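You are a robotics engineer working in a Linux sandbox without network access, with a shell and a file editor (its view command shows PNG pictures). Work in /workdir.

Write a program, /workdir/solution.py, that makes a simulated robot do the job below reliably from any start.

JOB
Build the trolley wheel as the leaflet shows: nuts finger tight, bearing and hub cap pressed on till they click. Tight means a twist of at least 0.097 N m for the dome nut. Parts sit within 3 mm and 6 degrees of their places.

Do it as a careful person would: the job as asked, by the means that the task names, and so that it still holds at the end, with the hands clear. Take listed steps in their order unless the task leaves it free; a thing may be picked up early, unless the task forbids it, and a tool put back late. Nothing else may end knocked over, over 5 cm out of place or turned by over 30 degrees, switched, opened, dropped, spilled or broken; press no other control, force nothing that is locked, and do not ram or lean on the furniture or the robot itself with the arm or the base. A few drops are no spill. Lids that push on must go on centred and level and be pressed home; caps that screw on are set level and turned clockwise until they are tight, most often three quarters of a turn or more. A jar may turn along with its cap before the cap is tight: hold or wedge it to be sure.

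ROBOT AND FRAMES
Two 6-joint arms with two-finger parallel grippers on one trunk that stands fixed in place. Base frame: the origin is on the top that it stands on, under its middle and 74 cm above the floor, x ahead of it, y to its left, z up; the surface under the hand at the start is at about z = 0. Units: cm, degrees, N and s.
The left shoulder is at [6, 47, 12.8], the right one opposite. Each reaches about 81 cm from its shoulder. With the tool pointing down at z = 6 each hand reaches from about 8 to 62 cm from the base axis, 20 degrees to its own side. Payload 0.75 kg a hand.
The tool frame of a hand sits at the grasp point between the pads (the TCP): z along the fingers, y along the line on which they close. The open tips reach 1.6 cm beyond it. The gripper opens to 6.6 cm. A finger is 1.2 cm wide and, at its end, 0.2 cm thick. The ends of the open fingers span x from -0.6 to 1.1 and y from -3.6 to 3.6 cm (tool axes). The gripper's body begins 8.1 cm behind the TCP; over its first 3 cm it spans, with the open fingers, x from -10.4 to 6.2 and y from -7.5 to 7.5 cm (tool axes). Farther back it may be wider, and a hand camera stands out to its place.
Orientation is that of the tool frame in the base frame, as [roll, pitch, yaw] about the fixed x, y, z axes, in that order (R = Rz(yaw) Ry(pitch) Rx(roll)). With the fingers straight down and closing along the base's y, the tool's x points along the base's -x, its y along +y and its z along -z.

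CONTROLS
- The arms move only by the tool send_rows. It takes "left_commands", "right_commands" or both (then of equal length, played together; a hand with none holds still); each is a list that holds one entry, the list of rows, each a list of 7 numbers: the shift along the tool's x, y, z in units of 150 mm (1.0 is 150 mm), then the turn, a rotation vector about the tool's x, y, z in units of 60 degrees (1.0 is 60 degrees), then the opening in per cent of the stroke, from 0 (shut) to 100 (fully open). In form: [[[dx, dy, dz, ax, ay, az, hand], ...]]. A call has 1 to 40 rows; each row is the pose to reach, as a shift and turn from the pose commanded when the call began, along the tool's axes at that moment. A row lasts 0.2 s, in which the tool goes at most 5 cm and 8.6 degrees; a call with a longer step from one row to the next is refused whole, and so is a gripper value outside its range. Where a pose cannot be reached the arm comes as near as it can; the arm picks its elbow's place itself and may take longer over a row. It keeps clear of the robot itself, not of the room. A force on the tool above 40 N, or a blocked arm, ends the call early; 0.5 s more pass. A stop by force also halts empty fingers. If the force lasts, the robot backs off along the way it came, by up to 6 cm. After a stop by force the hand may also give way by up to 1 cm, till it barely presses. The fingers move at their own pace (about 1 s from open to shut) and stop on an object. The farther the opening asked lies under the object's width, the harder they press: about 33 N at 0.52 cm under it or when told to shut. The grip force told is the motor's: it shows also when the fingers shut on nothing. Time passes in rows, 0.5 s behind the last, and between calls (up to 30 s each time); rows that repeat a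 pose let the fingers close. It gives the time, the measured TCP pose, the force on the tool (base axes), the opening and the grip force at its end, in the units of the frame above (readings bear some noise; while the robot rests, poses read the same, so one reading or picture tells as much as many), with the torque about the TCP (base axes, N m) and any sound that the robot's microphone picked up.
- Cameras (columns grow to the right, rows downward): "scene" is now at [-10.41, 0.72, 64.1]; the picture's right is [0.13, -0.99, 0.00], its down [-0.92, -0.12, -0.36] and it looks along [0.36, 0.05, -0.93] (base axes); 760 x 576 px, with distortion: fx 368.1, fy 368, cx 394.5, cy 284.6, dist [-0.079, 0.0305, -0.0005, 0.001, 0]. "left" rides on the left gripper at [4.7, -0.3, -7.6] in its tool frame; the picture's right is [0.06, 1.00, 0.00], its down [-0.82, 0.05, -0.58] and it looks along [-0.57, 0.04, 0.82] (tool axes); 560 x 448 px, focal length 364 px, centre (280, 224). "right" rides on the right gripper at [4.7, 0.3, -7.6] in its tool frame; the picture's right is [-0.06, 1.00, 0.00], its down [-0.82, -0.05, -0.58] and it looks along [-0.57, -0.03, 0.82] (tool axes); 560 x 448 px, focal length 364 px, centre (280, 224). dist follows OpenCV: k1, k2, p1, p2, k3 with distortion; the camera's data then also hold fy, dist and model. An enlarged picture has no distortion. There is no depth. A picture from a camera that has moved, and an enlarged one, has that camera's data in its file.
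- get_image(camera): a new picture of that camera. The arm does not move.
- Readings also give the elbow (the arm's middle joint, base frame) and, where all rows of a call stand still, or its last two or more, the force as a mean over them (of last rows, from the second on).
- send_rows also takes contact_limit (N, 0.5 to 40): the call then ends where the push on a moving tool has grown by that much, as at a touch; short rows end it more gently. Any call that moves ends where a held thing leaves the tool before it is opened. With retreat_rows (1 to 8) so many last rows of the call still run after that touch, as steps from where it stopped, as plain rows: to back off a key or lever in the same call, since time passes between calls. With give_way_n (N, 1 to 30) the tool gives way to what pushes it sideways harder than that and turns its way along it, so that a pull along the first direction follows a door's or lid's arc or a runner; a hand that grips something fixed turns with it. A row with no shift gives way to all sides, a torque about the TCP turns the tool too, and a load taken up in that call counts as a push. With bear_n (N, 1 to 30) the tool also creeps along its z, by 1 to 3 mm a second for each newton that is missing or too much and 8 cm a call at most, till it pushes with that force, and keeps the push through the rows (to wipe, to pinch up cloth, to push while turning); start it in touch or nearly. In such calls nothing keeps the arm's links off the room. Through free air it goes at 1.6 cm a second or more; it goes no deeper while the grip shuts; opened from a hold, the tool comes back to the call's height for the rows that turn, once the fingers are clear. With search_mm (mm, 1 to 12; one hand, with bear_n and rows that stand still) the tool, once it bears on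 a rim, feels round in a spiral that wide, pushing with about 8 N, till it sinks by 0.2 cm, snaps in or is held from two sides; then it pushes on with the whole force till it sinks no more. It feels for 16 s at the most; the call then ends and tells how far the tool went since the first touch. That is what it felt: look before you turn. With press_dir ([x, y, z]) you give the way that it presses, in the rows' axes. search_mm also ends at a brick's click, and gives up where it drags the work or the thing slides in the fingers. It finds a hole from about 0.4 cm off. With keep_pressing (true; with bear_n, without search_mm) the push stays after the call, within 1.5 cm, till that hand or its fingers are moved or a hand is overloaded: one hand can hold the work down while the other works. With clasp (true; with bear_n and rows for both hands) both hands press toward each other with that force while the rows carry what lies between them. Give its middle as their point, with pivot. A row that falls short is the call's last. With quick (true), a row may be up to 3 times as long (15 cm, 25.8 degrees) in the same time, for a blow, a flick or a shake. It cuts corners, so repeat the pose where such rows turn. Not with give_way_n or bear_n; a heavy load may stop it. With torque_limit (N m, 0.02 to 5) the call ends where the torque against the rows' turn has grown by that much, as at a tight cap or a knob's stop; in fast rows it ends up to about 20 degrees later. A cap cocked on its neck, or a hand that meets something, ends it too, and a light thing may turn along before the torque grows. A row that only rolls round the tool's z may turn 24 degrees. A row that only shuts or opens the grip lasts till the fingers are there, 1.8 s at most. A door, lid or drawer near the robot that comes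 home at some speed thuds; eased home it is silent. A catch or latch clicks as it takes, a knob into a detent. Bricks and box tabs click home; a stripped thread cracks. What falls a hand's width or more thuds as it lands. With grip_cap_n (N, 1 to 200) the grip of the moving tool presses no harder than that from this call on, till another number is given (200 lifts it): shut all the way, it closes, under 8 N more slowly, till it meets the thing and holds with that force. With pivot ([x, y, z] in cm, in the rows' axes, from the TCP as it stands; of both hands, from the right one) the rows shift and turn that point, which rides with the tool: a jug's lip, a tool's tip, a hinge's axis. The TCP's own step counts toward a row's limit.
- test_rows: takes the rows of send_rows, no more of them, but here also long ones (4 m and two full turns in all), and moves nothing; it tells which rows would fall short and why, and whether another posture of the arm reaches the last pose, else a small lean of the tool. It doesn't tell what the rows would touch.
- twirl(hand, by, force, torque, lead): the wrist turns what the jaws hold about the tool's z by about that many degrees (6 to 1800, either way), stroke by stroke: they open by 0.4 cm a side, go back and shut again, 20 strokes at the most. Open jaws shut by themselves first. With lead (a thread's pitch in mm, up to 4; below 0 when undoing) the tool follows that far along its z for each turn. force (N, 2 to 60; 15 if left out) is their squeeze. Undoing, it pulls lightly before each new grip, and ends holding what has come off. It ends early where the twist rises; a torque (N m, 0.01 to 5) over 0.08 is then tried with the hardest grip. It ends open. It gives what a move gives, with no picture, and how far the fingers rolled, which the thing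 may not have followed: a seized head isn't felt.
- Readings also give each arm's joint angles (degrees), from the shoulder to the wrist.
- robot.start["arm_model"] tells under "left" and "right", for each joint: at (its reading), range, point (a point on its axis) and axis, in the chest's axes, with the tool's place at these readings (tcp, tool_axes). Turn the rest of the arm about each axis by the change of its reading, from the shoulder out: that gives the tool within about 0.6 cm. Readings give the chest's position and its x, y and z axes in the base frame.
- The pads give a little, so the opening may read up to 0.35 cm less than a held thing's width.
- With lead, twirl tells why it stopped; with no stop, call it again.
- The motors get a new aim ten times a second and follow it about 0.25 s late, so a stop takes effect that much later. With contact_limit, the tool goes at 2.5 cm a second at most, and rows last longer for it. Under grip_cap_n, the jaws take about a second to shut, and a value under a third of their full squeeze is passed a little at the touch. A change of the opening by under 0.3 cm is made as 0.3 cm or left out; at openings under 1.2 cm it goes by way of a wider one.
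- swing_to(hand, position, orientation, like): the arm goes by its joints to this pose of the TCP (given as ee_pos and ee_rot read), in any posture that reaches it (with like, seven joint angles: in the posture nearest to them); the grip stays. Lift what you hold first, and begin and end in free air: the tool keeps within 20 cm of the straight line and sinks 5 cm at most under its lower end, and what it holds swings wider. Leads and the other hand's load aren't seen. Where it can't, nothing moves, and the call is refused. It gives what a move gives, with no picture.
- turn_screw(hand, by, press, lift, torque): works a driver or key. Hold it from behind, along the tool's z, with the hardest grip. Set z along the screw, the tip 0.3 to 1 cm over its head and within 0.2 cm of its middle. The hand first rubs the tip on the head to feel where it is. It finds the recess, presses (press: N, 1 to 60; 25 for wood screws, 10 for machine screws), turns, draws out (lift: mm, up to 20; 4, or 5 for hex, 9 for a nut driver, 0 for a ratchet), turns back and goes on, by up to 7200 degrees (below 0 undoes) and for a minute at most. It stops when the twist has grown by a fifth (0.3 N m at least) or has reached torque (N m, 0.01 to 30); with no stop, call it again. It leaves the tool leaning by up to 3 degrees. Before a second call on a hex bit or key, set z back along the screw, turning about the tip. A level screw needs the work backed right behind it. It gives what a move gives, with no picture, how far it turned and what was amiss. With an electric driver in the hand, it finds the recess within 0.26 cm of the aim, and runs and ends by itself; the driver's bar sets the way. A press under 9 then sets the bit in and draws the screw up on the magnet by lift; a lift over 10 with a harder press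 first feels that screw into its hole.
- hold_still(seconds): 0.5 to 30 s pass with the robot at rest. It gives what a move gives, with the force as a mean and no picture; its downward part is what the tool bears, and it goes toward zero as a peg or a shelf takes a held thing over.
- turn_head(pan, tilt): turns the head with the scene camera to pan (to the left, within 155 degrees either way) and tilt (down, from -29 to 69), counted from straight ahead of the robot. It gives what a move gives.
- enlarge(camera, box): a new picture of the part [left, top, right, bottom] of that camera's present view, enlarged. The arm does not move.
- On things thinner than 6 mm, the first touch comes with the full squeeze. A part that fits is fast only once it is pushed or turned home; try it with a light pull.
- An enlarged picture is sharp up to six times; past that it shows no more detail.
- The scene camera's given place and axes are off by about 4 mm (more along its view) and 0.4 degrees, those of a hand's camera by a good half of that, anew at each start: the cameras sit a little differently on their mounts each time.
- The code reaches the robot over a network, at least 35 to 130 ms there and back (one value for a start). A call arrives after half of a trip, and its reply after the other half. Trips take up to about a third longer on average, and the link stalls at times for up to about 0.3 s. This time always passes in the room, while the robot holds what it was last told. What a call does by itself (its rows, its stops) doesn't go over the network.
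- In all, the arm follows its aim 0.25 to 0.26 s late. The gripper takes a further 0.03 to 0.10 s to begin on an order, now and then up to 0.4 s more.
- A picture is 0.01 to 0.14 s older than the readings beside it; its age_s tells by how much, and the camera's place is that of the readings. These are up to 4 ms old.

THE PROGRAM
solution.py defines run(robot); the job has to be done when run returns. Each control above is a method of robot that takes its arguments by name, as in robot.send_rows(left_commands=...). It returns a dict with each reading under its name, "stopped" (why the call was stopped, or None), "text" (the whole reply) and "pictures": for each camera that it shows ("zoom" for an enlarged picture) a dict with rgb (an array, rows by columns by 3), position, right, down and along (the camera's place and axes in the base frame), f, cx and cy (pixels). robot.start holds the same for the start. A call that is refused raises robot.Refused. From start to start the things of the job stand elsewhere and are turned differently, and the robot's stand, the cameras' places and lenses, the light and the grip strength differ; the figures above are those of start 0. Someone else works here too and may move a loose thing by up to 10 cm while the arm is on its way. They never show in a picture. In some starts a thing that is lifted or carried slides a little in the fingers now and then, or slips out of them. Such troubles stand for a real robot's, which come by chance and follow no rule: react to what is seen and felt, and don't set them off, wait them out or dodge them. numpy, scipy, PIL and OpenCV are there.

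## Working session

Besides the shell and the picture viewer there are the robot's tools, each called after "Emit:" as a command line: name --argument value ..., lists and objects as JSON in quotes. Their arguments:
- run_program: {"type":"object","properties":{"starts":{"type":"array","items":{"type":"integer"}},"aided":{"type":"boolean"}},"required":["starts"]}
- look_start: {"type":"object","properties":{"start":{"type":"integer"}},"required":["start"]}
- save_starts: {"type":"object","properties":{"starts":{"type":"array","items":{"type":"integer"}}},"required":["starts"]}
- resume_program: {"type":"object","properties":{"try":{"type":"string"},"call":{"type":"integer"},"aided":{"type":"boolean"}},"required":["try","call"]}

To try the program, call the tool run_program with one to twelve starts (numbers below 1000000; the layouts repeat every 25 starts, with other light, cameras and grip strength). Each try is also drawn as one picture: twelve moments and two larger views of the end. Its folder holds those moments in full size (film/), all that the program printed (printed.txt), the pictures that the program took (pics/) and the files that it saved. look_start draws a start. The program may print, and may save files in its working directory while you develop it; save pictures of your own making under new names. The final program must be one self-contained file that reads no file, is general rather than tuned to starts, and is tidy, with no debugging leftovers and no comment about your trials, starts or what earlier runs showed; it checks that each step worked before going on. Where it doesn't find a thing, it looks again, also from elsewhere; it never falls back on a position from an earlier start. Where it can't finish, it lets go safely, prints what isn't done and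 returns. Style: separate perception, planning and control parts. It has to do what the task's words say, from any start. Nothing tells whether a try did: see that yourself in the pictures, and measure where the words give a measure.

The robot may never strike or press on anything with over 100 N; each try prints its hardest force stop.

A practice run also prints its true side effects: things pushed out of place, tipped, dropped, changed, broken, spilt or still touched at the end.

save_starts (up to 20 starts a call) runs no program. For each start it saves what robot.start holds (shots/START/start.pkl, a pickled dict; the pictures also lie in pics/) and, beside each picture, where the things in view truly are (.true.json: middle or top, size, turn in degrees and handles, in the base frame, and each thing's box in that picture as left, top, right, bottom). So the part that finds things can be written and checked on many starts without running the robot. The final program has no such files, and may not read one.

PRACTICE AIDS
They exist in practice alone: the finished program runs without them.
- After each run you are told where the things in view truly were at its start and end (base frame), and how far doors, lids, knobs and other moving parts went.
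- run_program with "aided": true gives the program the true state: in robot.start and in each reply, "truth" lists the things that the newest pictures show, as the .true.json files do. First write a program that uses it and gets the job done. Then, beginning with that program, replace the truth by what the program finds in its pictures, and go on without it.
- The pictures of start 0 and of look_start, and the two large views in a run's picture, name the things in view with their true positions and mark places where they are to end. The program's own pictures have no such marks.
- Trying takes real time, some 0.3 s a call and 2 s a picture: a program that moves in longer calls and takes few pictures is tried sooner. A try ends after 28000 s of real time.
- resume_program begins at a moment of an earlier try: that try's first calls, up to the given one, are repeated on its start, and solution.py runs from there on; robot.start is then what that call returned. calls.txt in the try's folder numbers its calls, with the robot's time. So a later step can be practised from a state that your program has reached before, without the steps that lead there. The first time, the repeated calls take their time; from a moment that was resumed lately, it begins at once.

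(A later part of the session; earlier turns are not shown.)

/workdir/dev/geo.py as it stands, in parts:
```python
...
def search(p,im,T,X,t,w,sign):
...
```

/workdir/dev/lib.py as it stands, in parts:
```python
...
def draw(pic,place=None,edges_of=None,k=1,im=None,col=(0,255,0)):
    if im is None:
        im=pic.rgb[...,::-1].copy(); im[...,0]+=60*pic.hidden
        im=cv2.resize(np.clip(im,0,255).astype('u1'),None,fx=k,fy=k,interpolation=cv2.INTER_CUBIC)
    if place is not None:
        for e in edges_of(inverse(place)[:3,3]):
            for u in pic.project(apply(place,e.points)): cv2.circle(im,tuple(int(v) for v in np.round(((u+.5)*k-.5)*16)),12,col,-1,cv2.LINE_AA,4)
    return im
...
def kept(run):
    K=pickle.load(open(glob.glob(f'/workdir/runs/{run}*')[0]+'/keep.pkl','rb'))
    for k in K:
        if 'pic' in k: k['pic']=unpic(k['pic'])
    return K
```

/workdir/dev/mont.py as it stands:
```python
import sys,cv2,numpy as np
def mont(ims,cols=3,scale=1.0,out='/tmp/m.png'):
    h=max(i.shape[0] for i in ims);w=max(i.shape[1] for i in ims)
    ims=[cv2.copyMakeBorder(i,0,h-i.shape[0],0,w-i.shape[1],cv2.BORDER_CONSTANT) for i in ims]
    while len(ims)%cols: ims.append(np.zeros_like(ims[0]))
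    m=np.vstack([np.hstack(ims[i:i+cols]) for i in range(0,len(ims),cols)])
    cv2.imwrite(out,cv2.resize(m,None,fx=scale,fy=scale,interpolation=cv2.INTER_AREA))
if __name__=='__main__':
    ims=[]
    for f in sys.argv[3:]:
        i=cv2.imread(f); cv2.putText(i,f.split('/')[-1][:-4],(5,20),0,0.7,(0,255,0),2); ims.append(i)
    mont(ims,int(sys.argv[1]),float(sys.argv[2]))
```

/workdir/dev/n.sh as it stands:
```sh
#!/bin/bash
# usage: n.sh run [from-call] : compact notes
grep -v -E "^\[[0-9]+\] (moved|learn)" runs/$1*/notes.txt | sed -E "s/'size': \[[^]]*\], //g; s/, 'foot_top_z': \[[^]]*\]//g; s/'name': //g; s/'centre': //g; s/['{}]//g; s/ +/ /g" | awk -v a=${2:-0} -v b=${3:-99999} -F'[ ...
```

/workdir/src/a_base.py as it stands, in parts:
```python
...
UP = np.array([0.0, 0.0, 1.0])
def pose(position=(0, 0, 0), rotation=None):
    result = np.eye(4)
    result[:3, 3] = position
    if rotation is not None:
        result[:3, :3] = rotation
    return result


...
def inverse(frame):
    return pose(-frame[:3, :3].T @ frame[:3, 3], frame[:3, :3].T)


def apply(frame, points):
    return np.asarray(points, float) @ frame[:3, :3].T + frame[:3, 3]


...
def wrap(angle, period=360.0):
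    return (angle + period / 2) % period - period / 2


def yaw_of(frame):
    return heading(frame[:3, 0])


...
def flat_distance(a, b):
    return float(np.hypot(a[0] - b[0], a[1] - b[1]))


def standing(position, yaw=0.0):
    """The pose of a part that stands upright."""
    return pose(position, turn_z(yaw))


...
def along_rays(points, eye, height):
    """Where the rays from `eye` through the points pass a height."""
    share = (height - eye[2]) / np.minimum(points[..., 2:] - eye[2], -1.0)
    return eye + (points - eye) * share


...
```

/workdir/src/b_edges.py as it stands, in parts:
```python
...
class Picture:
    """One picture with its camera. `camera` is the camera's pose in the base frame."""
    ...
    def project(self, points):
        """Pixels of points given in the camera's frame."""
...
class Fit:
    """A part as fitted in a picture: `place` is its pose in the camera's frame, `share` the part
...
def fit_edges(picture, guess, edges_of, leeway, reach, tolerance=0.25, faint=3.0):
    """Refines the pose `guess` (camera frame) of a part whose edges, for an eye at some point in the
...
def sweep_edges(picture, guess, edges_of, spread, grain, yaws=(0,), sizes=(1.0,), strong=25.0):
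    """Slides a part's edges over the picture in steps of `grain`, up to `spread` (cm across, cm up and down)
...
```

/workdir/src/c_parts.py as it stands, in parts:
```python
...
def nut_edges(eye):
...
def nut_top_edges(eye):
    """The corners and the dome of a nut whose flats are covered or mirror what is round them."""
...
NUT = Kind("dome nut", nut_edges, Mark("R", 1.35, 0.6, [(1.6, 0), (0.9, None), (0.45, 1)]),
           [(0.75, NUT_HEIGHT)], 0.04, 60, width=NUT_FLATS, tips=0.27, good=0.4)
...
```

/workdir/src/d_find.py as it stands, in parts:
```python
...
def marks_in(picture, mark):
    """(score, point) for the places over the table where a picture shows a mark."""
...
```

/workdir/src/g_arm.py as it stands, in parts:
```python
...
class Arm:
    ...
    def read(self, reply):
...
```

View /tmp/m.png

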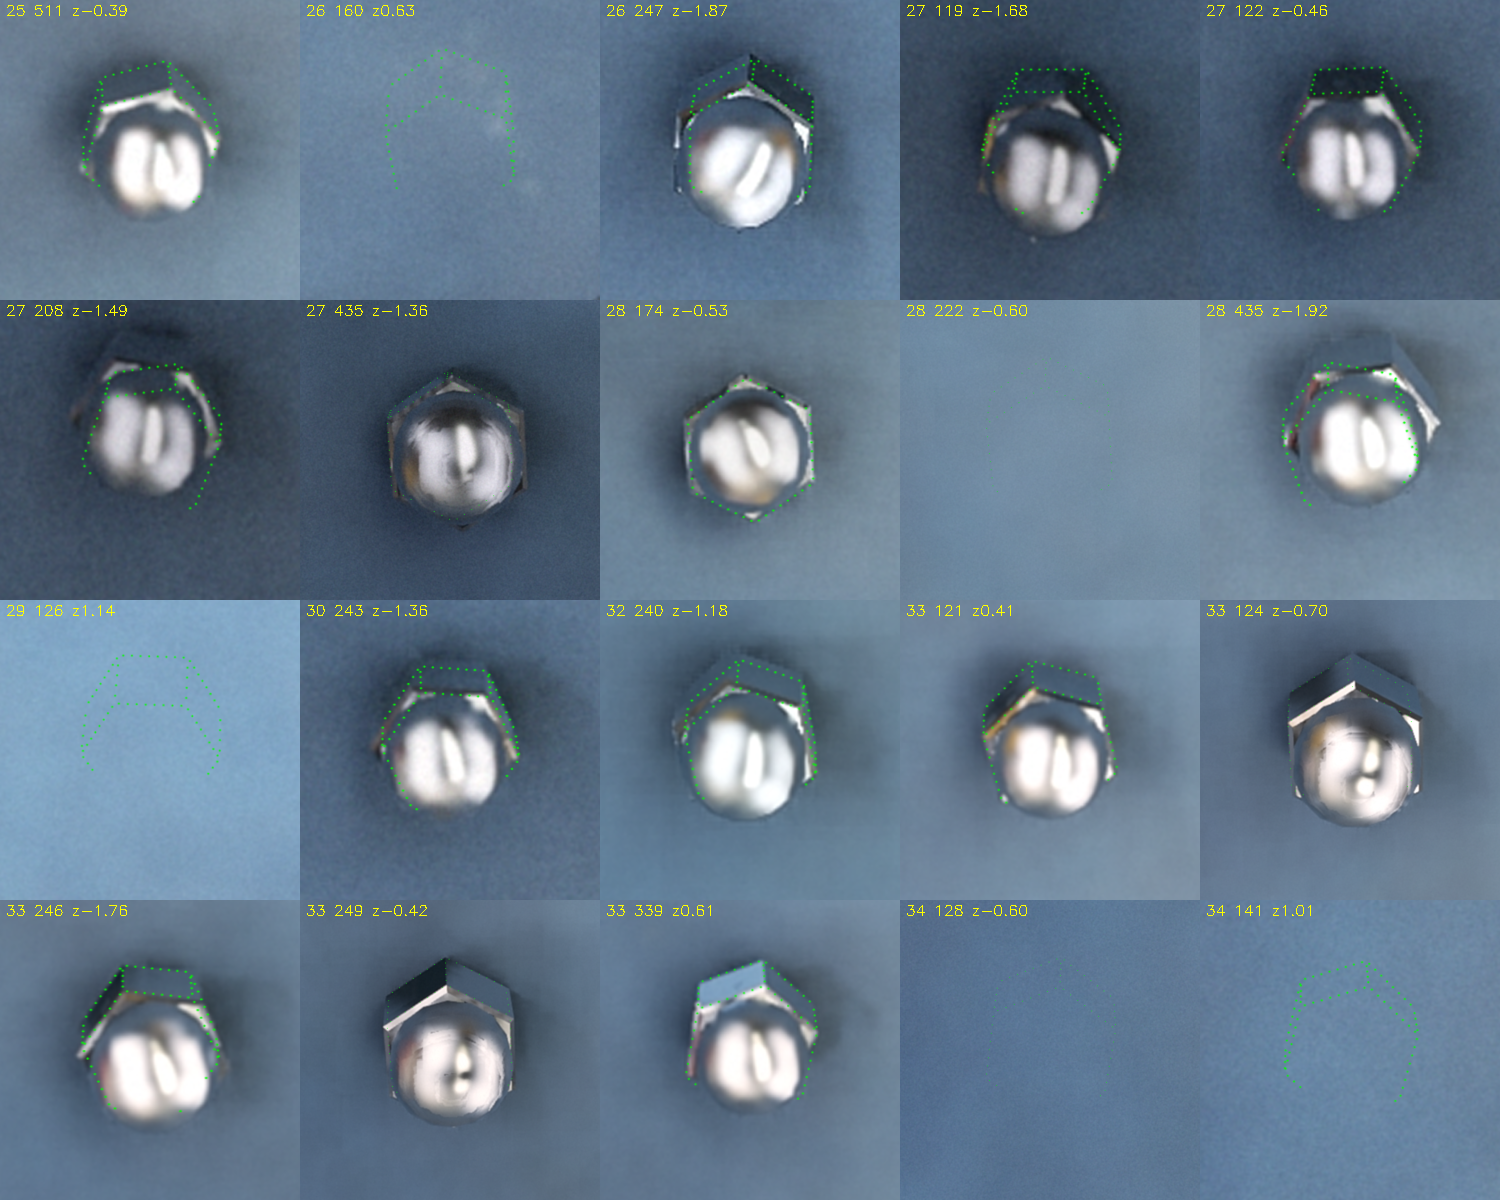

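```bash
cd /workdir && cat > /tmp/nutset.py <<'E'
exec(open('/workdir/dev/lib.py').read())
D=[]
for s in range(25,37):
    K=[k for k in kept('028_start%d'%s) if k.get('tag')=='dome nut' and k['call']<600]
    for k in K: k['run']=s; k['pic'].rgb=k['pic'].rgb.astype('u1'); k['pic'].hidden=k['pic'].hidden.astype('u1'); D.append(k)
pickle.dump([dict(k,pic=vars(k['pic'])) for k in D],open('/tmp/nuts.pkl','wb')); print(len(D))
E
python3 /tmp/nutset.py; cat > /tmp/nv.py <<'E'
exec(open('/workdir/dev/lib.py').read())
import time
D=pickle.load(open('/tmp/nuts.pkl','rb'))
for k in D:
    p=Picture.__new__(Picture); vars(p).update(k['pic']); p.rgb=p.rgb.astype('f4'); p.hidden=p.hidden.astype('f4'); k['pic']=p
def both(eye):
    return nut_edges(eye)+nut_top_edges(eye)[-1:]
def loc(picture,guess,spread,edges,zl,grain=.04):
    kind=NUT; guess=standing(guess[:3,3]*[1,1,0])
    starts=[guess]+[standing(point*[1,1,0]) for _,point in marks_in(picture,kind.mark) if flat_distance(point,guess[:3,3])<spread]
    fits=[]
    for start in starts:
        place=inverse(picture.camera)@start
        for rough in sweep_edges(picture,place,edges,(.4,.4),grain,np.arange(0,60,6))[:3]:
            fits+=[fit_edges(picture,rough,edges,(.5,.5,zl,.3,.3,6),2.5*grain,t) for t in (.25,.6)]
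    return max(fits,key=lambda f:f.count)
def at(pic,place):
    return along_rays(apply(pic.camera@place,.9*UP),pic.camera[:3,3],.9)
def ev(name,f):
    R=[]; t=time.time()
    for k in D:
        fit=f(k); R.append((fit.share,at(k['pic'],fit.place),yaw_of(fit.pose),fit.pose[2,3],fit.place,fit.count))
    d=[]; 
    for i in range(len(D)-1):
        if D[i]['spread']==4 and D[i+1]['spread']==1 and min(R[i][0],R[i+1][0])>.25:
            d.append((flat_distance(R[i][1],R[i+1][1]),abs(wrap(R[i][2]-R[i+1][2],60)),D[i]['run'],D[i]['call']))
    d=np.array(d); sh=np.sort([r[0] for r in R])
    print(name,'n',len(d),'dist',np.percentile(d[:,0],[50,80,90,95,100]),'yaw',np.percentile(d[:,1],[50,90,100]),'t %.2f'%((time.time()-t)/len(D)))
    print('  shares',sh[:24],'med',np.median(sh)); print('  worst',d[np.argsort(-d[:,0])[:4]][:,[0,2,3]].tolist())
    return R
if __name__=='__main__':
    ev('old',lambda k:Fit(k['pic'],k['place'],1,0))
    ev('z.15',lambda k:loc(k['pic'],k['guess'],k['spread'],nut_edges,.15))
    ev('both z.15',lambda k:loc(k['pic'],k['guess'],k['spread'],both,.15))
E
python3 /tmp/nv.py
```

```text
121
old n 57 dist [0.05 0.11 0.21 0.43 0.52] yaw [ 0.33  2.39 16.84] t 0.00
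  shares [1 1 1 1 1 1 1 1 1 1 1 1 1 1 1 1 1 1 1 1 1 1 1 1] med 1.0
  worst [[0.5233886002882276, 28.0, 219.0], [0.5099895409165041, 29.0, 113.0], [0.46524652974272734, 34.0, 125.0], [0.41721803043413497, 26.0, 147.0]]
z.15 n 53 dist [0.04 0.08 0.1  0.14 0.41] yaw [ 0.48  1.97 11.51] t 0.31
  shares [0.   0.   0.   0.   0.   0.   0.   0.   0.03 0.38 0.38 0.38 0.41 0.41 0.42 0.45 0.48 0.48 0.49 0.49 0.5  0.5  0.5  0.51] med 0.6875
  worst [[0.4079530919027512, 34.0, 329.0], [0.34994896417488475, 29.0, 423.0], [0.16858374215464356, 30.0, 424.0], [0.11318344289393635, 33.0, 246.0]]
both z.15 n 53 dist [0.05 0.08 0.1  0.12 4.11] yaw [0.55 2.02 5.05] t 0.38
  shares [0.   0.   0.   0.   0.   0.   0.   0.   0.02 0.28 0.32 0.35 0.42 0.43 0.43 0.44 0.44 0.44 0.45 0.46 0.47 0.48 0.48 0.49] med 0.627906976744186
  worst [[4.107138363106748, 31.0, 435.0], [0.1680589914543325, 30.0, 424.0], [0.1243817931678914, 33.0, 246.0], [0.12303911412511287, 30.0, 243.0]]
```

```bash
cd /workdir && cat > /tmp/nv2.py <<'E'
exec(open('/tmp/nv.py').read().split("if __name__")[0])
R=ev('both z.15',lambda k:loc(k['pic'],k['guess'],k['spread'],both,.15))
idx=[i for i in np.argsort([r[0] for r in R]) if R[i][0]>.1][:12]+[i for i,k in enumerate(D) if (k['run'],k['call']) in ((34,329),(34,332),(29,423),(30,424),(30,427),(29,426))]
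ims=[]
for i in idx:
    k=D[i]; pl=R[i][4]; u=k['pic'].project(apply(pl,0.8*UP)); sc=k['pic'].focal[0]/pl[2,3]; r=int(1.4*sc); z=280/(2*r)
    im=draw(k['pic'],pl,both,k=z); im=cv2.getRectSubPix(im,(280,280),tuple(float(x) for x in u*z))
    cv2.putText(im,'%d %d s%.2f z%.2f'%(k['run'],k['call'],R[i][0],R[i][3]),(5,15),0,.5,(0,255,255)); ims.append(im)
mont(ims,6)
E
python3 /tmp/nv2.py >/dev/null
```

```text
(no output)
```

View /tmp/m.png

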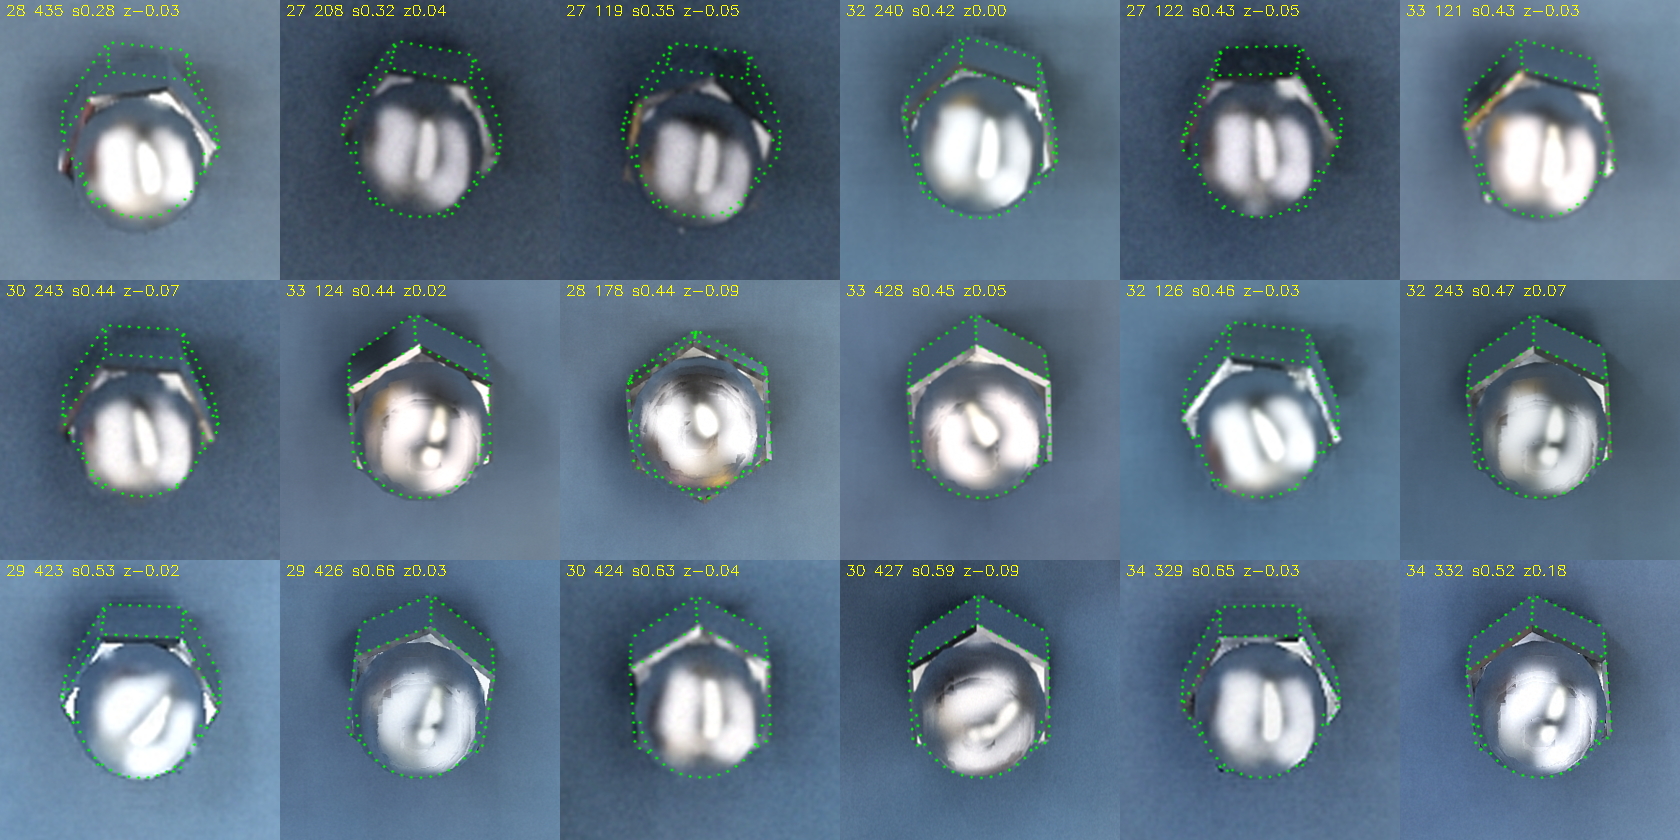

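```bash
cd /workdir && cat > /tmp/nv3.py <<'E'
exec(open('/tmp/nv.py').read().split("if __name__")[0])
import sys
for r,zl in eval(sys.argv[1]):
    DOME_RADIUS=r
    R=ev('r%.2f z%.2f'%(r,zl),lambda k:loc(k['pic'],k['guess'],min(k['spread'],3),both,zl))
    print('  z',np.percentile([x[3] for x,k in zip(R,D) if x[0]>.25 and k['spread']==1],[0,10,50,90,100]), 'share2',np.percentile([x[0] for x,k in zip(R,D) if x[0]>.25 and k['spread']==1],[0,10,50]))
E
(python3 /tmp/nv3.py "[(.58,.4),(.61,.15)]" > /tmp/o1 & python3 /tmp/nv3.py "[(.61,.4),(.64,.4)]" > /tmp/o2; wait); cat /tmp/o1 /tmp/o2 | cut -c1-170
```

```text
r0.58 z0.40 n 53 dist [0.05 0.09 0.12 0.15 4.32] yaw [ 0.56  2.34 10.42] t 0.35
  shares [0.   0.   0.   0.   0.   0.   0.   0.   0.02 0.31 0.4  0.4  0.41 0.41 0.42 0.43 0.44 0.44 0.46 0.48 0.49 0.49 0.49 0.5 ] med 0.6341463414634146
  worst [[4.316616368779525, 35.0, 306.0], [3.893940213334016, 29.0, 311.0], [0.1786162629929584, 30.0, 424.0], [0.1278877312585822, 33.0, 246.0]]
  z [-0.15 -0.06  0.07  0.19  0.34] share2 [0.42 0.5  0.66]
r0.61 z0.15 n 53 dist [0.05 0.09 0.1  0.14 4.3 ] yaw [ 0.29  2.14 10.55] t 0.34
  shares [0.   0.   0.   0.   0.   0.   0.   0.   0.02 0.27 0.38 0.38 0.38 0.39 0.42 0.44 0.46 0.47 0.47 0.48 0.48 0.48 0.49 0.51] med 0.6341463414634146
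  worst [[4.297673555755734, 35.0, 306.0], [3.8836629336831767, 29.0, 311.0], [0.16530210684686752, 30.0, 424.0], [0.1172047426012913, 33.0, 246.0]]
  z [-0.1  -0.04  0.04  0.14  0.26] share2 [0.46 0.53 0.67]
r0.61 z0.40 n 53 dist [0.04 0.09 0.1  0.15 4.31] yaw [ 0.42  3.37 10.39] t 0.36
  shares [0.   0.   0.   0.   0.   0.   0.   0.   0.02 0.3  0.36 0.41 0.43 0.43 0.44 0.49 0.51 0.51 0.51 0.52 0.52 0.52 0.52 0.52] med 0.6341463414634146
  worst [[4.308338713651915, 35.0, 306.0], [3.894737425157157, 29.0, 311.0], [0.16902491927123667, 30.0, 424.0], [0.13661382339047914, 33.0, 246.0]]
  z [-0.18 -0.07  0.05  0.2   0.34] share2 [0.49 0.55 0.65]
r0.64 z0.40 n 53 dist [0.04 0.09 0.11 0.31 4.3 ] yaw [ 0.37  3.68 11.17] t 0.34
  shares [0.   0.   0.   0.   0.   0.   0.   0.   0.02 0.28 0.34 0.38 0.4  0.4  0.41 0.41 0.41 0.42 0.44 0.44 0.46 0.47 0.49 0.49] med 0.6197183098591549
  worst [[4.297195981687756, 35.0, 306.0], [3.827703702924203, 29.0, 311.0], [0.3521834421447436, 29.0, 423.0], [0.2890366794581728, 27.0, 208.0]]
  z [-0.22 -0.09  0.08  0.2   0.32] share2 [0.46 0.55 0.66]
```

```bash
cd /workdir && W=250 dev/n.sh 028_start28 40 225 | grep -v -E "chose|regrip|stroke|step " | sed 's/array//g; s/true, //' | head -70; W=200 dev/n.sh 028_start25 60 135 | grep -v chose | sed 's/array//g' 
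```

```text
[44] spotted tyre 0.9 [22.23 24.25 4. ]
[44] spotted outer half 0.98 [ 24.5 -20.17 2.6 ]
[44] spotted hub cap 0.96 [ 12.13 -26.6 1.4 ]
[44] spotted bearing 0.78 [ 8.91 -8.92 0.8 ]
[44] spotted spacer tube 0.84 [ 26.32 -37.86 5.8 ]
[44] spotted dome nut 0.89 [ 11.33 -35.55 1.35]
[44] spotted dome nut 0.85 [ 3.58 -8.96 1.35]
[44] spotted dome nut 0.84 [ 4.75 -16.31 1.35]
[44] spotted dome nut 0.84 [ 6.6 -26.24 1.35]
[44] ===== the studded half
[44] ===== the tyre
[47] locate tyre 0.79 170 [24.07 24.75 -0.26] 0.01 1.28
[50] locate tyre 0.7 53 [24.61 24.48 -0.23] -0.04 2.92
[55] grabbed tyre [ 0.22 -7.42 3.87] 5.11
[60] locate studded half 0.88 266 [21.45 -2.43 -0.25] -26.32 0.23
[60] locate outer half 0.49 150 [21.43 -2.49 -0.29] -26.33 0.39
[64] locate tyre 0.55 120 [19.91 -2.18 7.44] -58.51 0.73
[64] watched [ 1.59 -0.08 -1.44] [-0.7 0.2 0. ]
[69] locate tyre 0.54 123 [21.46 -2.2 5.71] -58.51 0.61
[69] watched [ 0.05 -0.06 0.28] [-0.5 -0.36 -0. ]
[70] tyre down [ 0.25 -0.08 0.68 -0.01 -0.01 0. ]
[75] locate tyre 0.73 176 [21.6 -2.1 0.82] -25.98 8.27
[75] seated tyre [0.1 0.15 0.82] [8.12 1.57 0. ] [studded rim half, [22.0, -2.0, 3.0], yaw: -26.0, tilt: 0, trolley tyre, [22.1, -2.4, 3.5], yaw: -148.0, tilt: 8, outer rim half, [24.9, -20.1, 2.0], yaw: -52.0, tilt: 0]
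[75] FAILURE the tyre does not sit right
[84] locate tyre 0.62 133 [21.52 -2.31 0.73] 0.1 7.31
[87] locate tyre 0.59 41 [21.25 -2.43 1.55] 0.19 4.17
[92] grabbed tyre [0.82 7.42 5.85] 2.48
[92] FAILURE the fingers missed the tyre
[95] TEXT send_rows ["right hand out of reach, approached as far as the arm can: row 1 (row 1: the arm cant take that pose from this posture; short by 0.0 cm and 4.0 degrees)"]
[103] locate tyre 0.66 140 [22.09 -1.95 -0.27] 0.0 0.53
[106] locate tyre 0.72 51 [22.07 -1.88 0.02] -0.01 0.31
[111] grabbed tyre [0.36 7.42 4.44] 5.11
[116] locate studded half 0.53 160 [23.78 -1.35 0.22] -22.62 0.48
[116] locate outer half 0.22 68 [24.39 -2.83 -1.3 ] 66.19 0.64
[119] locate tyre 0.65 144 [25.55 -1.15 6.9 ] -11.01 2.44
[119] watched [-1.81 -0.09 -0.88] [ 2.41 -0.34 0. ]
[126] locate tyre 0.55 130 [23.62 -1.33 5.78] -11.01 0.26
[126] watched [0.12 0.09 0.24] [ 0.14 -0.22 -0. ]
[127] tyre down [ 0.3 -0.06 -0.05 -0. -0. -0. ]
[132] locate tyre 0.55 136 [23.93 -1.2 -0.15] -22.64 0.79
[132] seated tyre [ 0.19 0.04 -0.16] [-0.75 -0.27 0. ] [studded rim half, [22.7, -1.6, 3.0], yaw: -25.0, tilt: 0, trolley tyre, [22.6, -1.6, 2.6], yaw: -157.0, tilt: 0, outer rim half, [24.9, -20.1, 2.0], yaw: -52.0, tilt: 0]
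[132] ===== the outer half
[137] locate outer half 1.0 298 [ 24.25 -20.31 0.15] 37.71 0.42
[140] locate outer half 1.0 230 [ 24.27 -20.36 0.04] 37.5 0.22
[147] grabbed outer half [0.31 0. 4.54] 3.35
[152] locate wheel 0.76 189 [23.85 -0.91 0.03] -23.2 0.09
[155] locate outer half 0.85 257 [25.45 0.02 8.42] 68.21 0.17
[155] watched [-1.6 -0.92 -1.91] [ 0.16 0.07 -1.45]
[158] locate outer half 0.83 251 [23.82 -0.88 6.42] 156.77 0.15
[158] watched [ 0.03 -0.02 0.09] [-0.15 -0.03 -0.01]
[159] outer down 2.6 [-0.01 -0.03 -0.24 -0. 0. 0. ] [-5.2, -12.0, -4.5]
[160] outer down 1.0 [-0.02 -0.01 -0.31 -0. 0. -0. ] [-0.6, -2.7, 0.7]
[161] outer down 0.0 [-0. 0.05 0.1 -0. 0. -0. ] [0.8, 0.7, 5.5]
[167] locate wheel 0.8 231 [23.84 -0.97 0.07] -23.38 0.27
[167] seated outer half [-0. -0.07 0.05] [-0.27 -0.05 -0.14] [studded rim half, [22.7, -1.6, 3.0], yaw: -24.0, tilt: 0, trolley tyre, [22.6, -1.7, 2.6], yaw: -157.0, tilt: 0, outer rim half, [22.7, -1.7, 4.6], yaw: -25.0, tilt: 0]
[167] ===== the dome nuts
[174] locate dome nut 0.69 33 [ 11.05 -35.29 -0.53] 6.39 0.0
[178] locate dome nut 0.56 41 [ 11.05 -35.37 0.16] 6.73 0.02
[182] grabbed dome nut [-0.11 0. 1.99] 1.22
[190] locate dome nut 0.94 60 [ 20.07 -25.92 -0.36] 56.55 0.02
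[193] locate dome nut 0.84 53 [ 20.01 -26.08 0.18] 56.33 0.11
[197] grabbed dome nut [0.02 0. 1.78] 1.22
[201] locate held dome nut 0.5 13 [-0.01 0.04 0. 0.01 -0. 0. ]
[202] locate wheel 0.42 77 [22.35 -1.79 0.06] 60.83 4.84
[203] FAILURE the wheel is not where it was
[212] spotted wheel 0.98 [22.17 -1.92 5.2 ]
[216] locate wheel 0.93 271 [22.22 -1.82 0. ] -25.08 0.21
[219] locate dome nut 0.78 50 [ 6.5 -25.87 -0.17] 28.7 0.01
[222] locate dome nut 0.0 0 [ 6.91 -25.33 -0.6 ] 28.7 0.0
[222] FAILURE the dome nut is no longer where it was
[63] ===== the tyre
[69] locate tyre 0.65 137 [15.81 25.82 -0.19] -0.0 0.76
[72] locate tyre 0.59 47 [15.8 25.74 0.29] 0.02 2.2
[79] grabbed tyre [ 0.34 -7.42 3.97] 5.1
[84] locate studded half 0.85 258 [15.46 -4.85 -0.23] 19.06 0.22
[84] locate outer half 0.42 128 [15.42 -5.07 -0.14] 19.07 0.33
[86] TEXT send_rows [stopped in row 7 (left hand): the held thing left the tool; the commanded pose is now the measured one]
[86] FAILURE the left arm was stopped: stopped in row 7 (left hand): the held thing left the tool; the commanded pose is now the measured one
[110] spotted tyre 0.82 [17.68 28.8 4. ]
[110] spotted outer half 0.98 [ 26.49 -23.15 2.6 ]
[110] spotted hub cap 0.96 [ 9.69 -33.58 1.4 ]
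[110] spotted bearing 0.77 [ 9.91 -22.62 0.8 ]
[110] spotted spacer tube 0.83 [ 20.95 -36.45 5.8 ]
[110] spotted dome nut 0.88 [ 3.87 -25.22 1.35]
[110] spotted dome nut 0.88 [ 3.91 -15.33 1.35]
[110] spotted dome nut 0.86 [ 5.33 -18.78 1.35]
[110] spotted dome nut 0.85 [ 12.89 -28.27 1.35]
[114] locate tyre 0.7 148 [17.55 29.16 -0.15] -0.0 1.39
[117] locate tyre 0.03 3 [17.58 30.63 0. ] 0.01 1.37
[117] FAILURE the tyre is no longer where it was
[127] locate tyre 0.09 18 [16.2 23.21 0.57] -0.06 4.48
```

```bash
cd /workdir && grep -E "^\[(5[3-9][0-9]|6[0-3][0-9])\]" runs/028_start35/notes.txt | grep -v -E "learn|spotted" | sed -E 's/(moved right \[[^]]*\] \[[^]]*\]).*/\1/; s/ +/ /g' | awk -F'[][]' '$2>=538 && $2<=604' | cut -c1-170
```

```text
[538] chose 0.72 [20.37 -6.28 14.13] 64.54 0.0
[539] moved right [20.39 -6.17 14.26] [0.02 0.11 0.13]
[540] locate wheel 0.87 209 [17.58 -3.71 0.06] -37.44 0.05
[541] height spacer tube 0.5 32 -0.1 0.04
[541] ('true', array([0. , 0. , 3.3]), 0)
[541] ===== the bearing
[542] chose 0.76 [ 3.27 -11.41 9.31] 0.46 15.0
[543] moved right [ 3.33 -11.39 9.54] [0.06 0.02 0.22]
[544] locate bearing 0.74 100 [ 3.73 -7.35 -0.3 ] 0.0 0.01
[545] chose 4.0 [ 3.76 -8.07 2.12] 0.0 30.0
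[546] moved right [ 3.71 -8.01 5.77] [-0.04 0.06 0.15]
[547] locate bearing 0.74 100 [ 3.81 -7.34 -0.26] 0.0 0.05
[549] moved right [ 3.52 -8.25 3.1 ] [-0.06 0.05 -0.02]
[550] moved right [ 3.89 -8.07 2.12] [0.07 0.01 0. ]
[551] moved right [ 3.59 -8.35 3.22] [ 0.02 -0.05 0.1 ]
[552] moved right [ 3.77 -8.15 2.14] [-0.05 -0.06 0.02]
[553] moved right [ 3.58 -8.32 3.18] [ 0. -0.03 0.06]
[554] moved right [ 3.83 -8.06 2.12] [0.01 0.02 0.01]
[555] grabbed bearing [0.62 0. 2.09] 0.0
[555] FAILURE the fingers missed the bearing
[563] moved right [ 30.02 -46.91 21.88] [ 0.02 0.1 -0.12]
[564] chose 0.0 [ 4.1 -9.06 10.04] 0.43 0.0
[566] moved right [ 4.09 -9.02 10.05] [-0.02 0.05 0.01]
[567] locate bearing 0.85 116 [ 3.69 -6.16 -0.26] 0.0 0.02
[568] chose 8.11 [ 3.73 -6.8 2.12] 0.0 30.0
[569] moved right [ 3.65 -6.81 5.43] [-0.07 -0.01 -0.19]
[570] locate bearing 0.72 98 [ 3.78 -6.17 -0.19] 0.0 0.01
[572] moved right [ 3.54 -7.1 3.15] [-0.02 -0.1 0.03]
[573] moved right [ 3.77 -6.98 1.98] [-0.03 -0.2 -0.14]
[574] moved right [ 3.54 -7. 3.03] [-0.03 -0.01 -0.09]
[575] moved right [ 3.76 -6.64 2.16] [-0.04 0.14 0.04]
[576] moved right [ 3.45 -6.99 3.07] [-0.12 0. -0.05]
[577] moved right [ 3.75 -6.75 2.23] [-0.05 0.03 0.11]
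[578] grabbed bearing [0.69 0. 2.17] 0.0
[578] FAILURE the fingers missed the bearing
[586] moved right [ 29.93 -47.01 21.94] [-0.07 -0.01 -0.06]
[587] chose 0.0 [ 4.07 -7.79 10.04] 0.42 0.0
[589] moved right [ 4.18 -7.72 10. ] [ 0.11 0.08 -0.04]
[590] locate bearing 0.73 99 [ 3.66 -4.86 -0.23] -0.0 0.01
[591] chose 12.07 [ 4.14 -5.47 1.93] -139.38 15.0
[594] moved right [ 4.08 -5.43 5.47] [-0.07 0.04 0.04]
[595] locate bearing 0.78 106 [ 3.58 -4.81 -0.15] 0.0 0.01
[597] moved right [ 3.75 -5.5 2.97] [-0.07 0.04 0.04]
[598] moved right [ 3.88 -5.23 2.28] [-0.18 0.1 0.35]
[599] moved right [ 3.85 -5.73 2.76] [ 0.03 -0.2 -0.16]
[600] moved right [ 3.95 -5.17 2.35] [-0.12 0.16 0.43]
[601] TEXT send_rows {} ["right hand out of reach, approached as far as the arm can: row 1 (row 1: the arm would meet the robot's body; short by 0.5 cm and 0.0 degrees)"]
[601] FAILURE the right arm was stopped: it fell short
```

```bash
cd /workdir && cat > /tmp/v.py <<'E'
exec(open('/workdir/dev/lib.py').read())
ims=[]
for run,tag,a,b in (('028_start35','bearing',540,602),('028_start28','wheel',200,204)):
    for k in kept(run):
        if a<=k['call']<=b and k.get('tag')==tag:
            im=draw(k['pic'],k['place'],globals()[k['kind']]); cv2.putText(im,str(k['call']),(5,25),0,.8,(0,255,255),2); ims.append(im)
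mont(ims[:4]+ims[-2:],3,.8)
E
python3 /tmp/v.py
```

```text
(no output)
```

View /tmp/m.png

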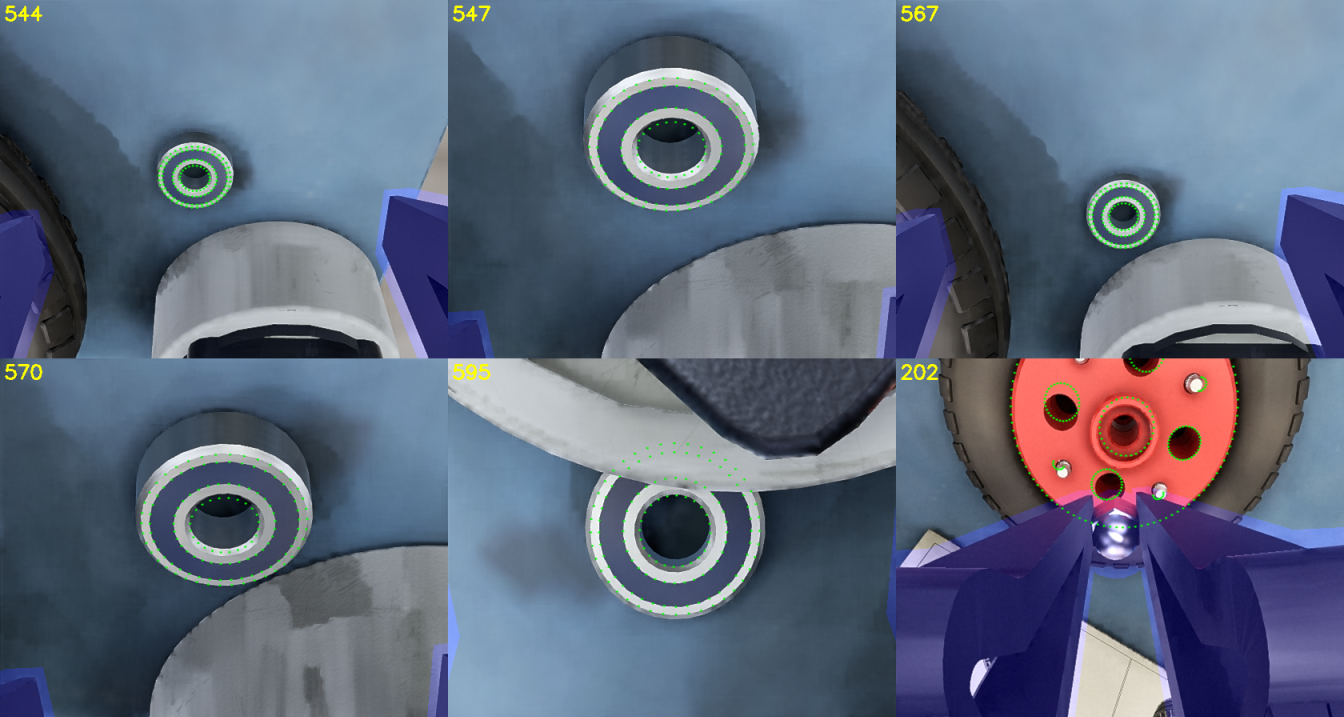

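```bash
cd /workdir && cat > /tmp/st2.py <<'E'
import re,glob,sys,numpy as np
np.set_printoptions(precision=2,suppress=True,linewidth=200)
R={}
for f in sorted(glob.glob('/workdir/runs/%s*/notes.txt'%sys.argv[1])):
    L=open(f).read().split('\n'); held=[]
    for l in L:
        m=re.match(r'\[(\d+)\] locate held (.*?) ([\d.]+) (\d+) \[([^]]*)\]',l)
        if m: held.append(np.array(m[5].split(),float)); kind=m[2]; sh=float(m[3])
        if 'grabbed' in l: held=[]; errs=[]
        m=re.match(r'\[\d+\] chose \S+ \[([^]]*)\] (\S+)',l)
        if m: ch=(np.array(m[1].split(),float),float(m[2]))
        m=re.match(r'\[\d+\] moved (\w+)',l)
        if m: side=m[1]
        m=re.search(r'hover miss \[([^]]*)\].*array\(\[([^]]*)\]',l)
        if m: errs.append(np.array(m[2].split(','),float)+np.array(m[1].split(),float))
        if re.search(r'\] (nut down|set on)',l) or ('tube down' in l and held):
            y=47 if side=='left' else -47; fa=np.arctan2(ch[0][1]-y,ch[0][0]-6)+np.radians(ch[1]); e=np.mean(errs,0)
            R.setdefault(kind,[]).append([int(f.split('/')[3].split('start')[1]),sh,held[0][0],held[0][2],held[-1][0],held[-1][2],held[-1][4],e[0]*np.cos(fa)+e[1]*np.sin(fa),-e[0]*np.sin(fa)+e[1]*np.cos(fa),e[2],ch[1]]); held=[]
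for k,v in R.items():
    v=np.array(v); print(k,'run share x0 z0 x1 z1 tilt | ex ey ez twist')
    if k!='dome nut': print(v)
    else: print(v[np.argsort(v[:,4])][np.r_[0:7,-7:0]])
    print(' mean',v[:,2:].mean(0),'sd',v[:,2:].std(0),'ex~x1',np.polyfit(v[:,4],v[:,7],1),'res',np.std(v[:,7]-np.polyval(np.polyfit(v[:,4],v[:,7],1),v[:,4])),'ez~z1',np.polyfit(v[:,5],v[:,9],1))
E
python3 /tmp/st2.py 028; for k in bearing "hub cap" "spacer tube"; do echo $k; grep -h "locate $k" runs/028_*/notes.txt | awk '{gsub(/[][]/," "); if ($(NF-6)>0.6) printf "%s ",$(NF-2)}'; echo; done
```

```text
dome nut run share x0 z0 x1 z1 tilt | ex ey ez twist
[[ 34.     0.68  -0.15  -0.11  -0.14  -0.1   -0.    -0.32  -0.05   7.41 -13.93]
 [ 32.     0.65  -0.1   -0.07  -0.13  -0.09  -0.    -0.19  -0.08   7.19   1.29]
 [ 28.     0.48  -0.08  -0.05  -0.09  -0.06  -0.    -0.25   0.04   7.1   -0.72]
 [ 25.     0.56  -0.08  -0.07  -0.08  -0.08   0.    -0.     0.03   7.02 -87.95]
 [ 30.     0.85   0.06   0.05  -0.06  -0.08   0.     0.12   0.04   6.96 -21.48]
 [ 29.     0.37  -0.05  -0.03  -0.05  -0.03   0.    -0.07   0.01   7.29  -2.46]
 [ 30.     0.85  -0.03  -0.03  -0.04  -0.02   0.     0.02   0.01   7.11  -3.18]
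 [ 25.     0.41   0.06   0.04   0.06   0.04  -0.     0.02  -0.2    7.23  27.44]
 [ 26.     0.52   0.05   0.04   0.06   0.07  -0.    -0.08   0.14   7.38   5.18]
 [ 30.     0.73   0.07   0.04   0.07   0.04   0.     0.08  -0.06   7.1    3.35]
 [ 33.     0.48   0.08   0.07   0.08   0.07  -0.    -0.11  -0.05   7.42  63.  ]
 [ 33.     0.31   0.08   0.07   0.1    0.07  -0.    -0.03  -0.04   7.52 -90.29]
 [ 34.     0.52   0.13   0.08   0.12   0.11  -0.     0.07   0.02   7.35 -86.78]
 [ 26.     0.41   0.08   0.07   0.13   0.09   0.    -0.05  -0.05   7.36  92.58]]
 mean [ 0.01  0.01  0.01  0.01  0.   -0.03 -0.01  7.23  0.05] sd [ 0.05  0.04  0.05  0.04  0.    0.1   0.07  0.13 48.57] ex~x1 [ 0.74 -0.04] res 0.08875747768248722 ez~z1 [1.39 7.22]
spacer tube run share x0 z0 x1 z1 tilt | ex ey ez twist
[[ 25.     0.65   0.04   0.03   0.06   0.02  -0.32  -0.03  -0.01   8.77 -15.82]
 [ 26.     0.69   0.03   0.06   0.02   0.06   0.16   0.04   0.02   8.68  -7.88]
 [ 27.     0.7   -0.07  -0.04  -0.09  -0.03   0.63  -0.05   0.01   8.66  36.34]
 [ 28.     0.69  -0.01   0.02  -0.03   0.02   0.18  -0.07   0.02   8.71  34.9 ]
 [ 29.     0.75   0.03   0.14   0.03   0.14   0.26   0.04  -0.05   8.76   8.97]
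 [ 30.     0.81   0.04  -0.03   0.02  -0.02  -0.32   0.05  -0.04   8.64  21.1 ]
 [ 31.     0.89  -0.02   0.05  -0.03   0.05   0.52  -0.02   0.07   8.69  25.13]
 [ 32.     0.73  -0.04  -0.06  -0.05  -0.07   0.39   0.05  -0.08   8.52   3.97]
 [ 33.     0.67   0.03   0.06   0.04   0.05   0.62  -0.01  -0.07   8.62  22.12]
 [ 35.     0.54   0.09   0.06   0.02   0.06   0.42  -0.06  -0.02   8.92  22.52]
 [ 36.     0.59   0.09   0.13   0.08   0.13   0.19  -0.05   0.01   8.85 -35.29]]
 mean [ 0.02  0.04  0.01  0.04  0.25 -0.01 -0.01  8.71 10.55] sd [ 0.05  0.06  0.05  0.06  0.31  0.04  0.04  0.11 21.41] ex~x1 [ 0.06 -0.01] res 0.044482626574025554 ez~z1 [1.18 8.67]
bearing run share x0 z0 x1 z1 tilt | ex ey ez twist
[[ 25.     0.66   0.03   0.01   0.03   0.02  -0.01   0.13  -0.06   7.37 -15.77]
 [ 26.     0.67   0.01   0.03   0.01   0.03  -0.23   0.05   0.03   7.38  -7.88]
 [ 27.     0.68   0.     0.03   0.     0.03  -0.67  -0.06   0.02   7.43  36.32]
 [ 28.     0.69  -0.02  -0.08  -0.01  -0.08   0.6   -0.03   0.05   7.24  34.75]
 [ 29.     0.75   0.04   0.09   0.04   0.09  -0.98   0.06  -0.02   7.46   9.16]
 [ 30.     0.63   0.07  -0.01   0.07  -0.02   0.32   0.1   -0.04   7.32  20.59]
 [ 31.     0.69  -0.04  -0.04  -0.04  -0.04   0.02  -0.03   0.04   7.28  23.76]
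 [ 32.     0.63   0.09   0.06   0.06  -0.03   0.32   0.13  -0.09   7.28   4.  ]
 [ 33.     0.62   0.03   0.08   0.03   0.08  -0.84  -0.12  -0.06   7.5   22.4 ]
 [ 36.     0.63  -0.     0.02  -0.     0.02   0.06  -0.13   0.05   7.4  -35.3 ]]
 mean [ 0.02  0.02  0.02  0.01 -0.14  0.01 -0.01  7.37  9.2 ] sd [ 0.04  0.05  0.03  0.05  0.5   0.09  0.05  0.08 21.97] ex~x1 [ 1.74 -0.02] res 0.07344226150959997 ez~z1 [1.57 7.35]
hub cap run share x0 z0 x1 z1 tilt | ex ey ez twist
[[ 25.     0.94   0.03   0.     0.03  -0.01  -0.4    0.06  -0.07   7.63 -15.67]
 [ 27.     0.89  -0.04  -0.16  -0.02  -0.18   0.09  -0.05   0.05   7.45  36.24]
 [ 28.     0.97   0.03  -0.05   0.02  -0.05  -0.05   0.06  -0.01   7.64  34.72]
 [ 29.     0.95  -0.     0.12  -0.     0.12   0.1   -0.    -0.05   7.73   9.11]
 [ 30.     0.41  -0.02   0.     0.1    0.02  -2.41   0.21  -0.01   7.46  20.57]
 [ 31.     0.94   0.04   0.01   0.04   0.01   0.05   0.13   0.05   7.64  23.82]
 [ 32.     0.96   0.03   0.06   0.03   0.05  -0.28   0.06  -0.03   7.68   3.95]
 [ 33.     0.71   0.1    0.07   0.02   0.14   0.01  -0.11  -0.1    7.87  22.26]]
 mean [ 0.02  0.01  0.03  0.01 -0.36  0.04 -0.02  7.64 16.88] sd [ 0.04  0.08  0.03  0.09  0.79  0.09  0.05  0.13 16.09] ex~x1 [ 2.29 -0.02] res 0.05526633538961701 ez~z1 [1.07 7.62]
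bearing
-0.09 -0.03 -0.03 -0.03 -0.1 -0.08 -0.16 -0.14 0.03 0.05 -0.13 -0.1 -0.06 -0.04 0. -0.02 0.19 0.21 0.03 0.04 -0.3 -0.26 -0.26 -0.19 -0.23 -0.15 -0.16 -0.09 -0.09 -0.07 
hub cap
0.11 -0.02 0. -0.08 0.07 0.05 -0.07 -0.06 0.02 0.06 -0.2 -0.23 -0.06 -0.06 0.08 0.07 0.15 0.12 
spacer tube
0.67 0.91 0.99 0.91 0.88 1.01 0.52 1.03 0.24 0.8 0.62 0.59 1.09 0.56 0.98 
```

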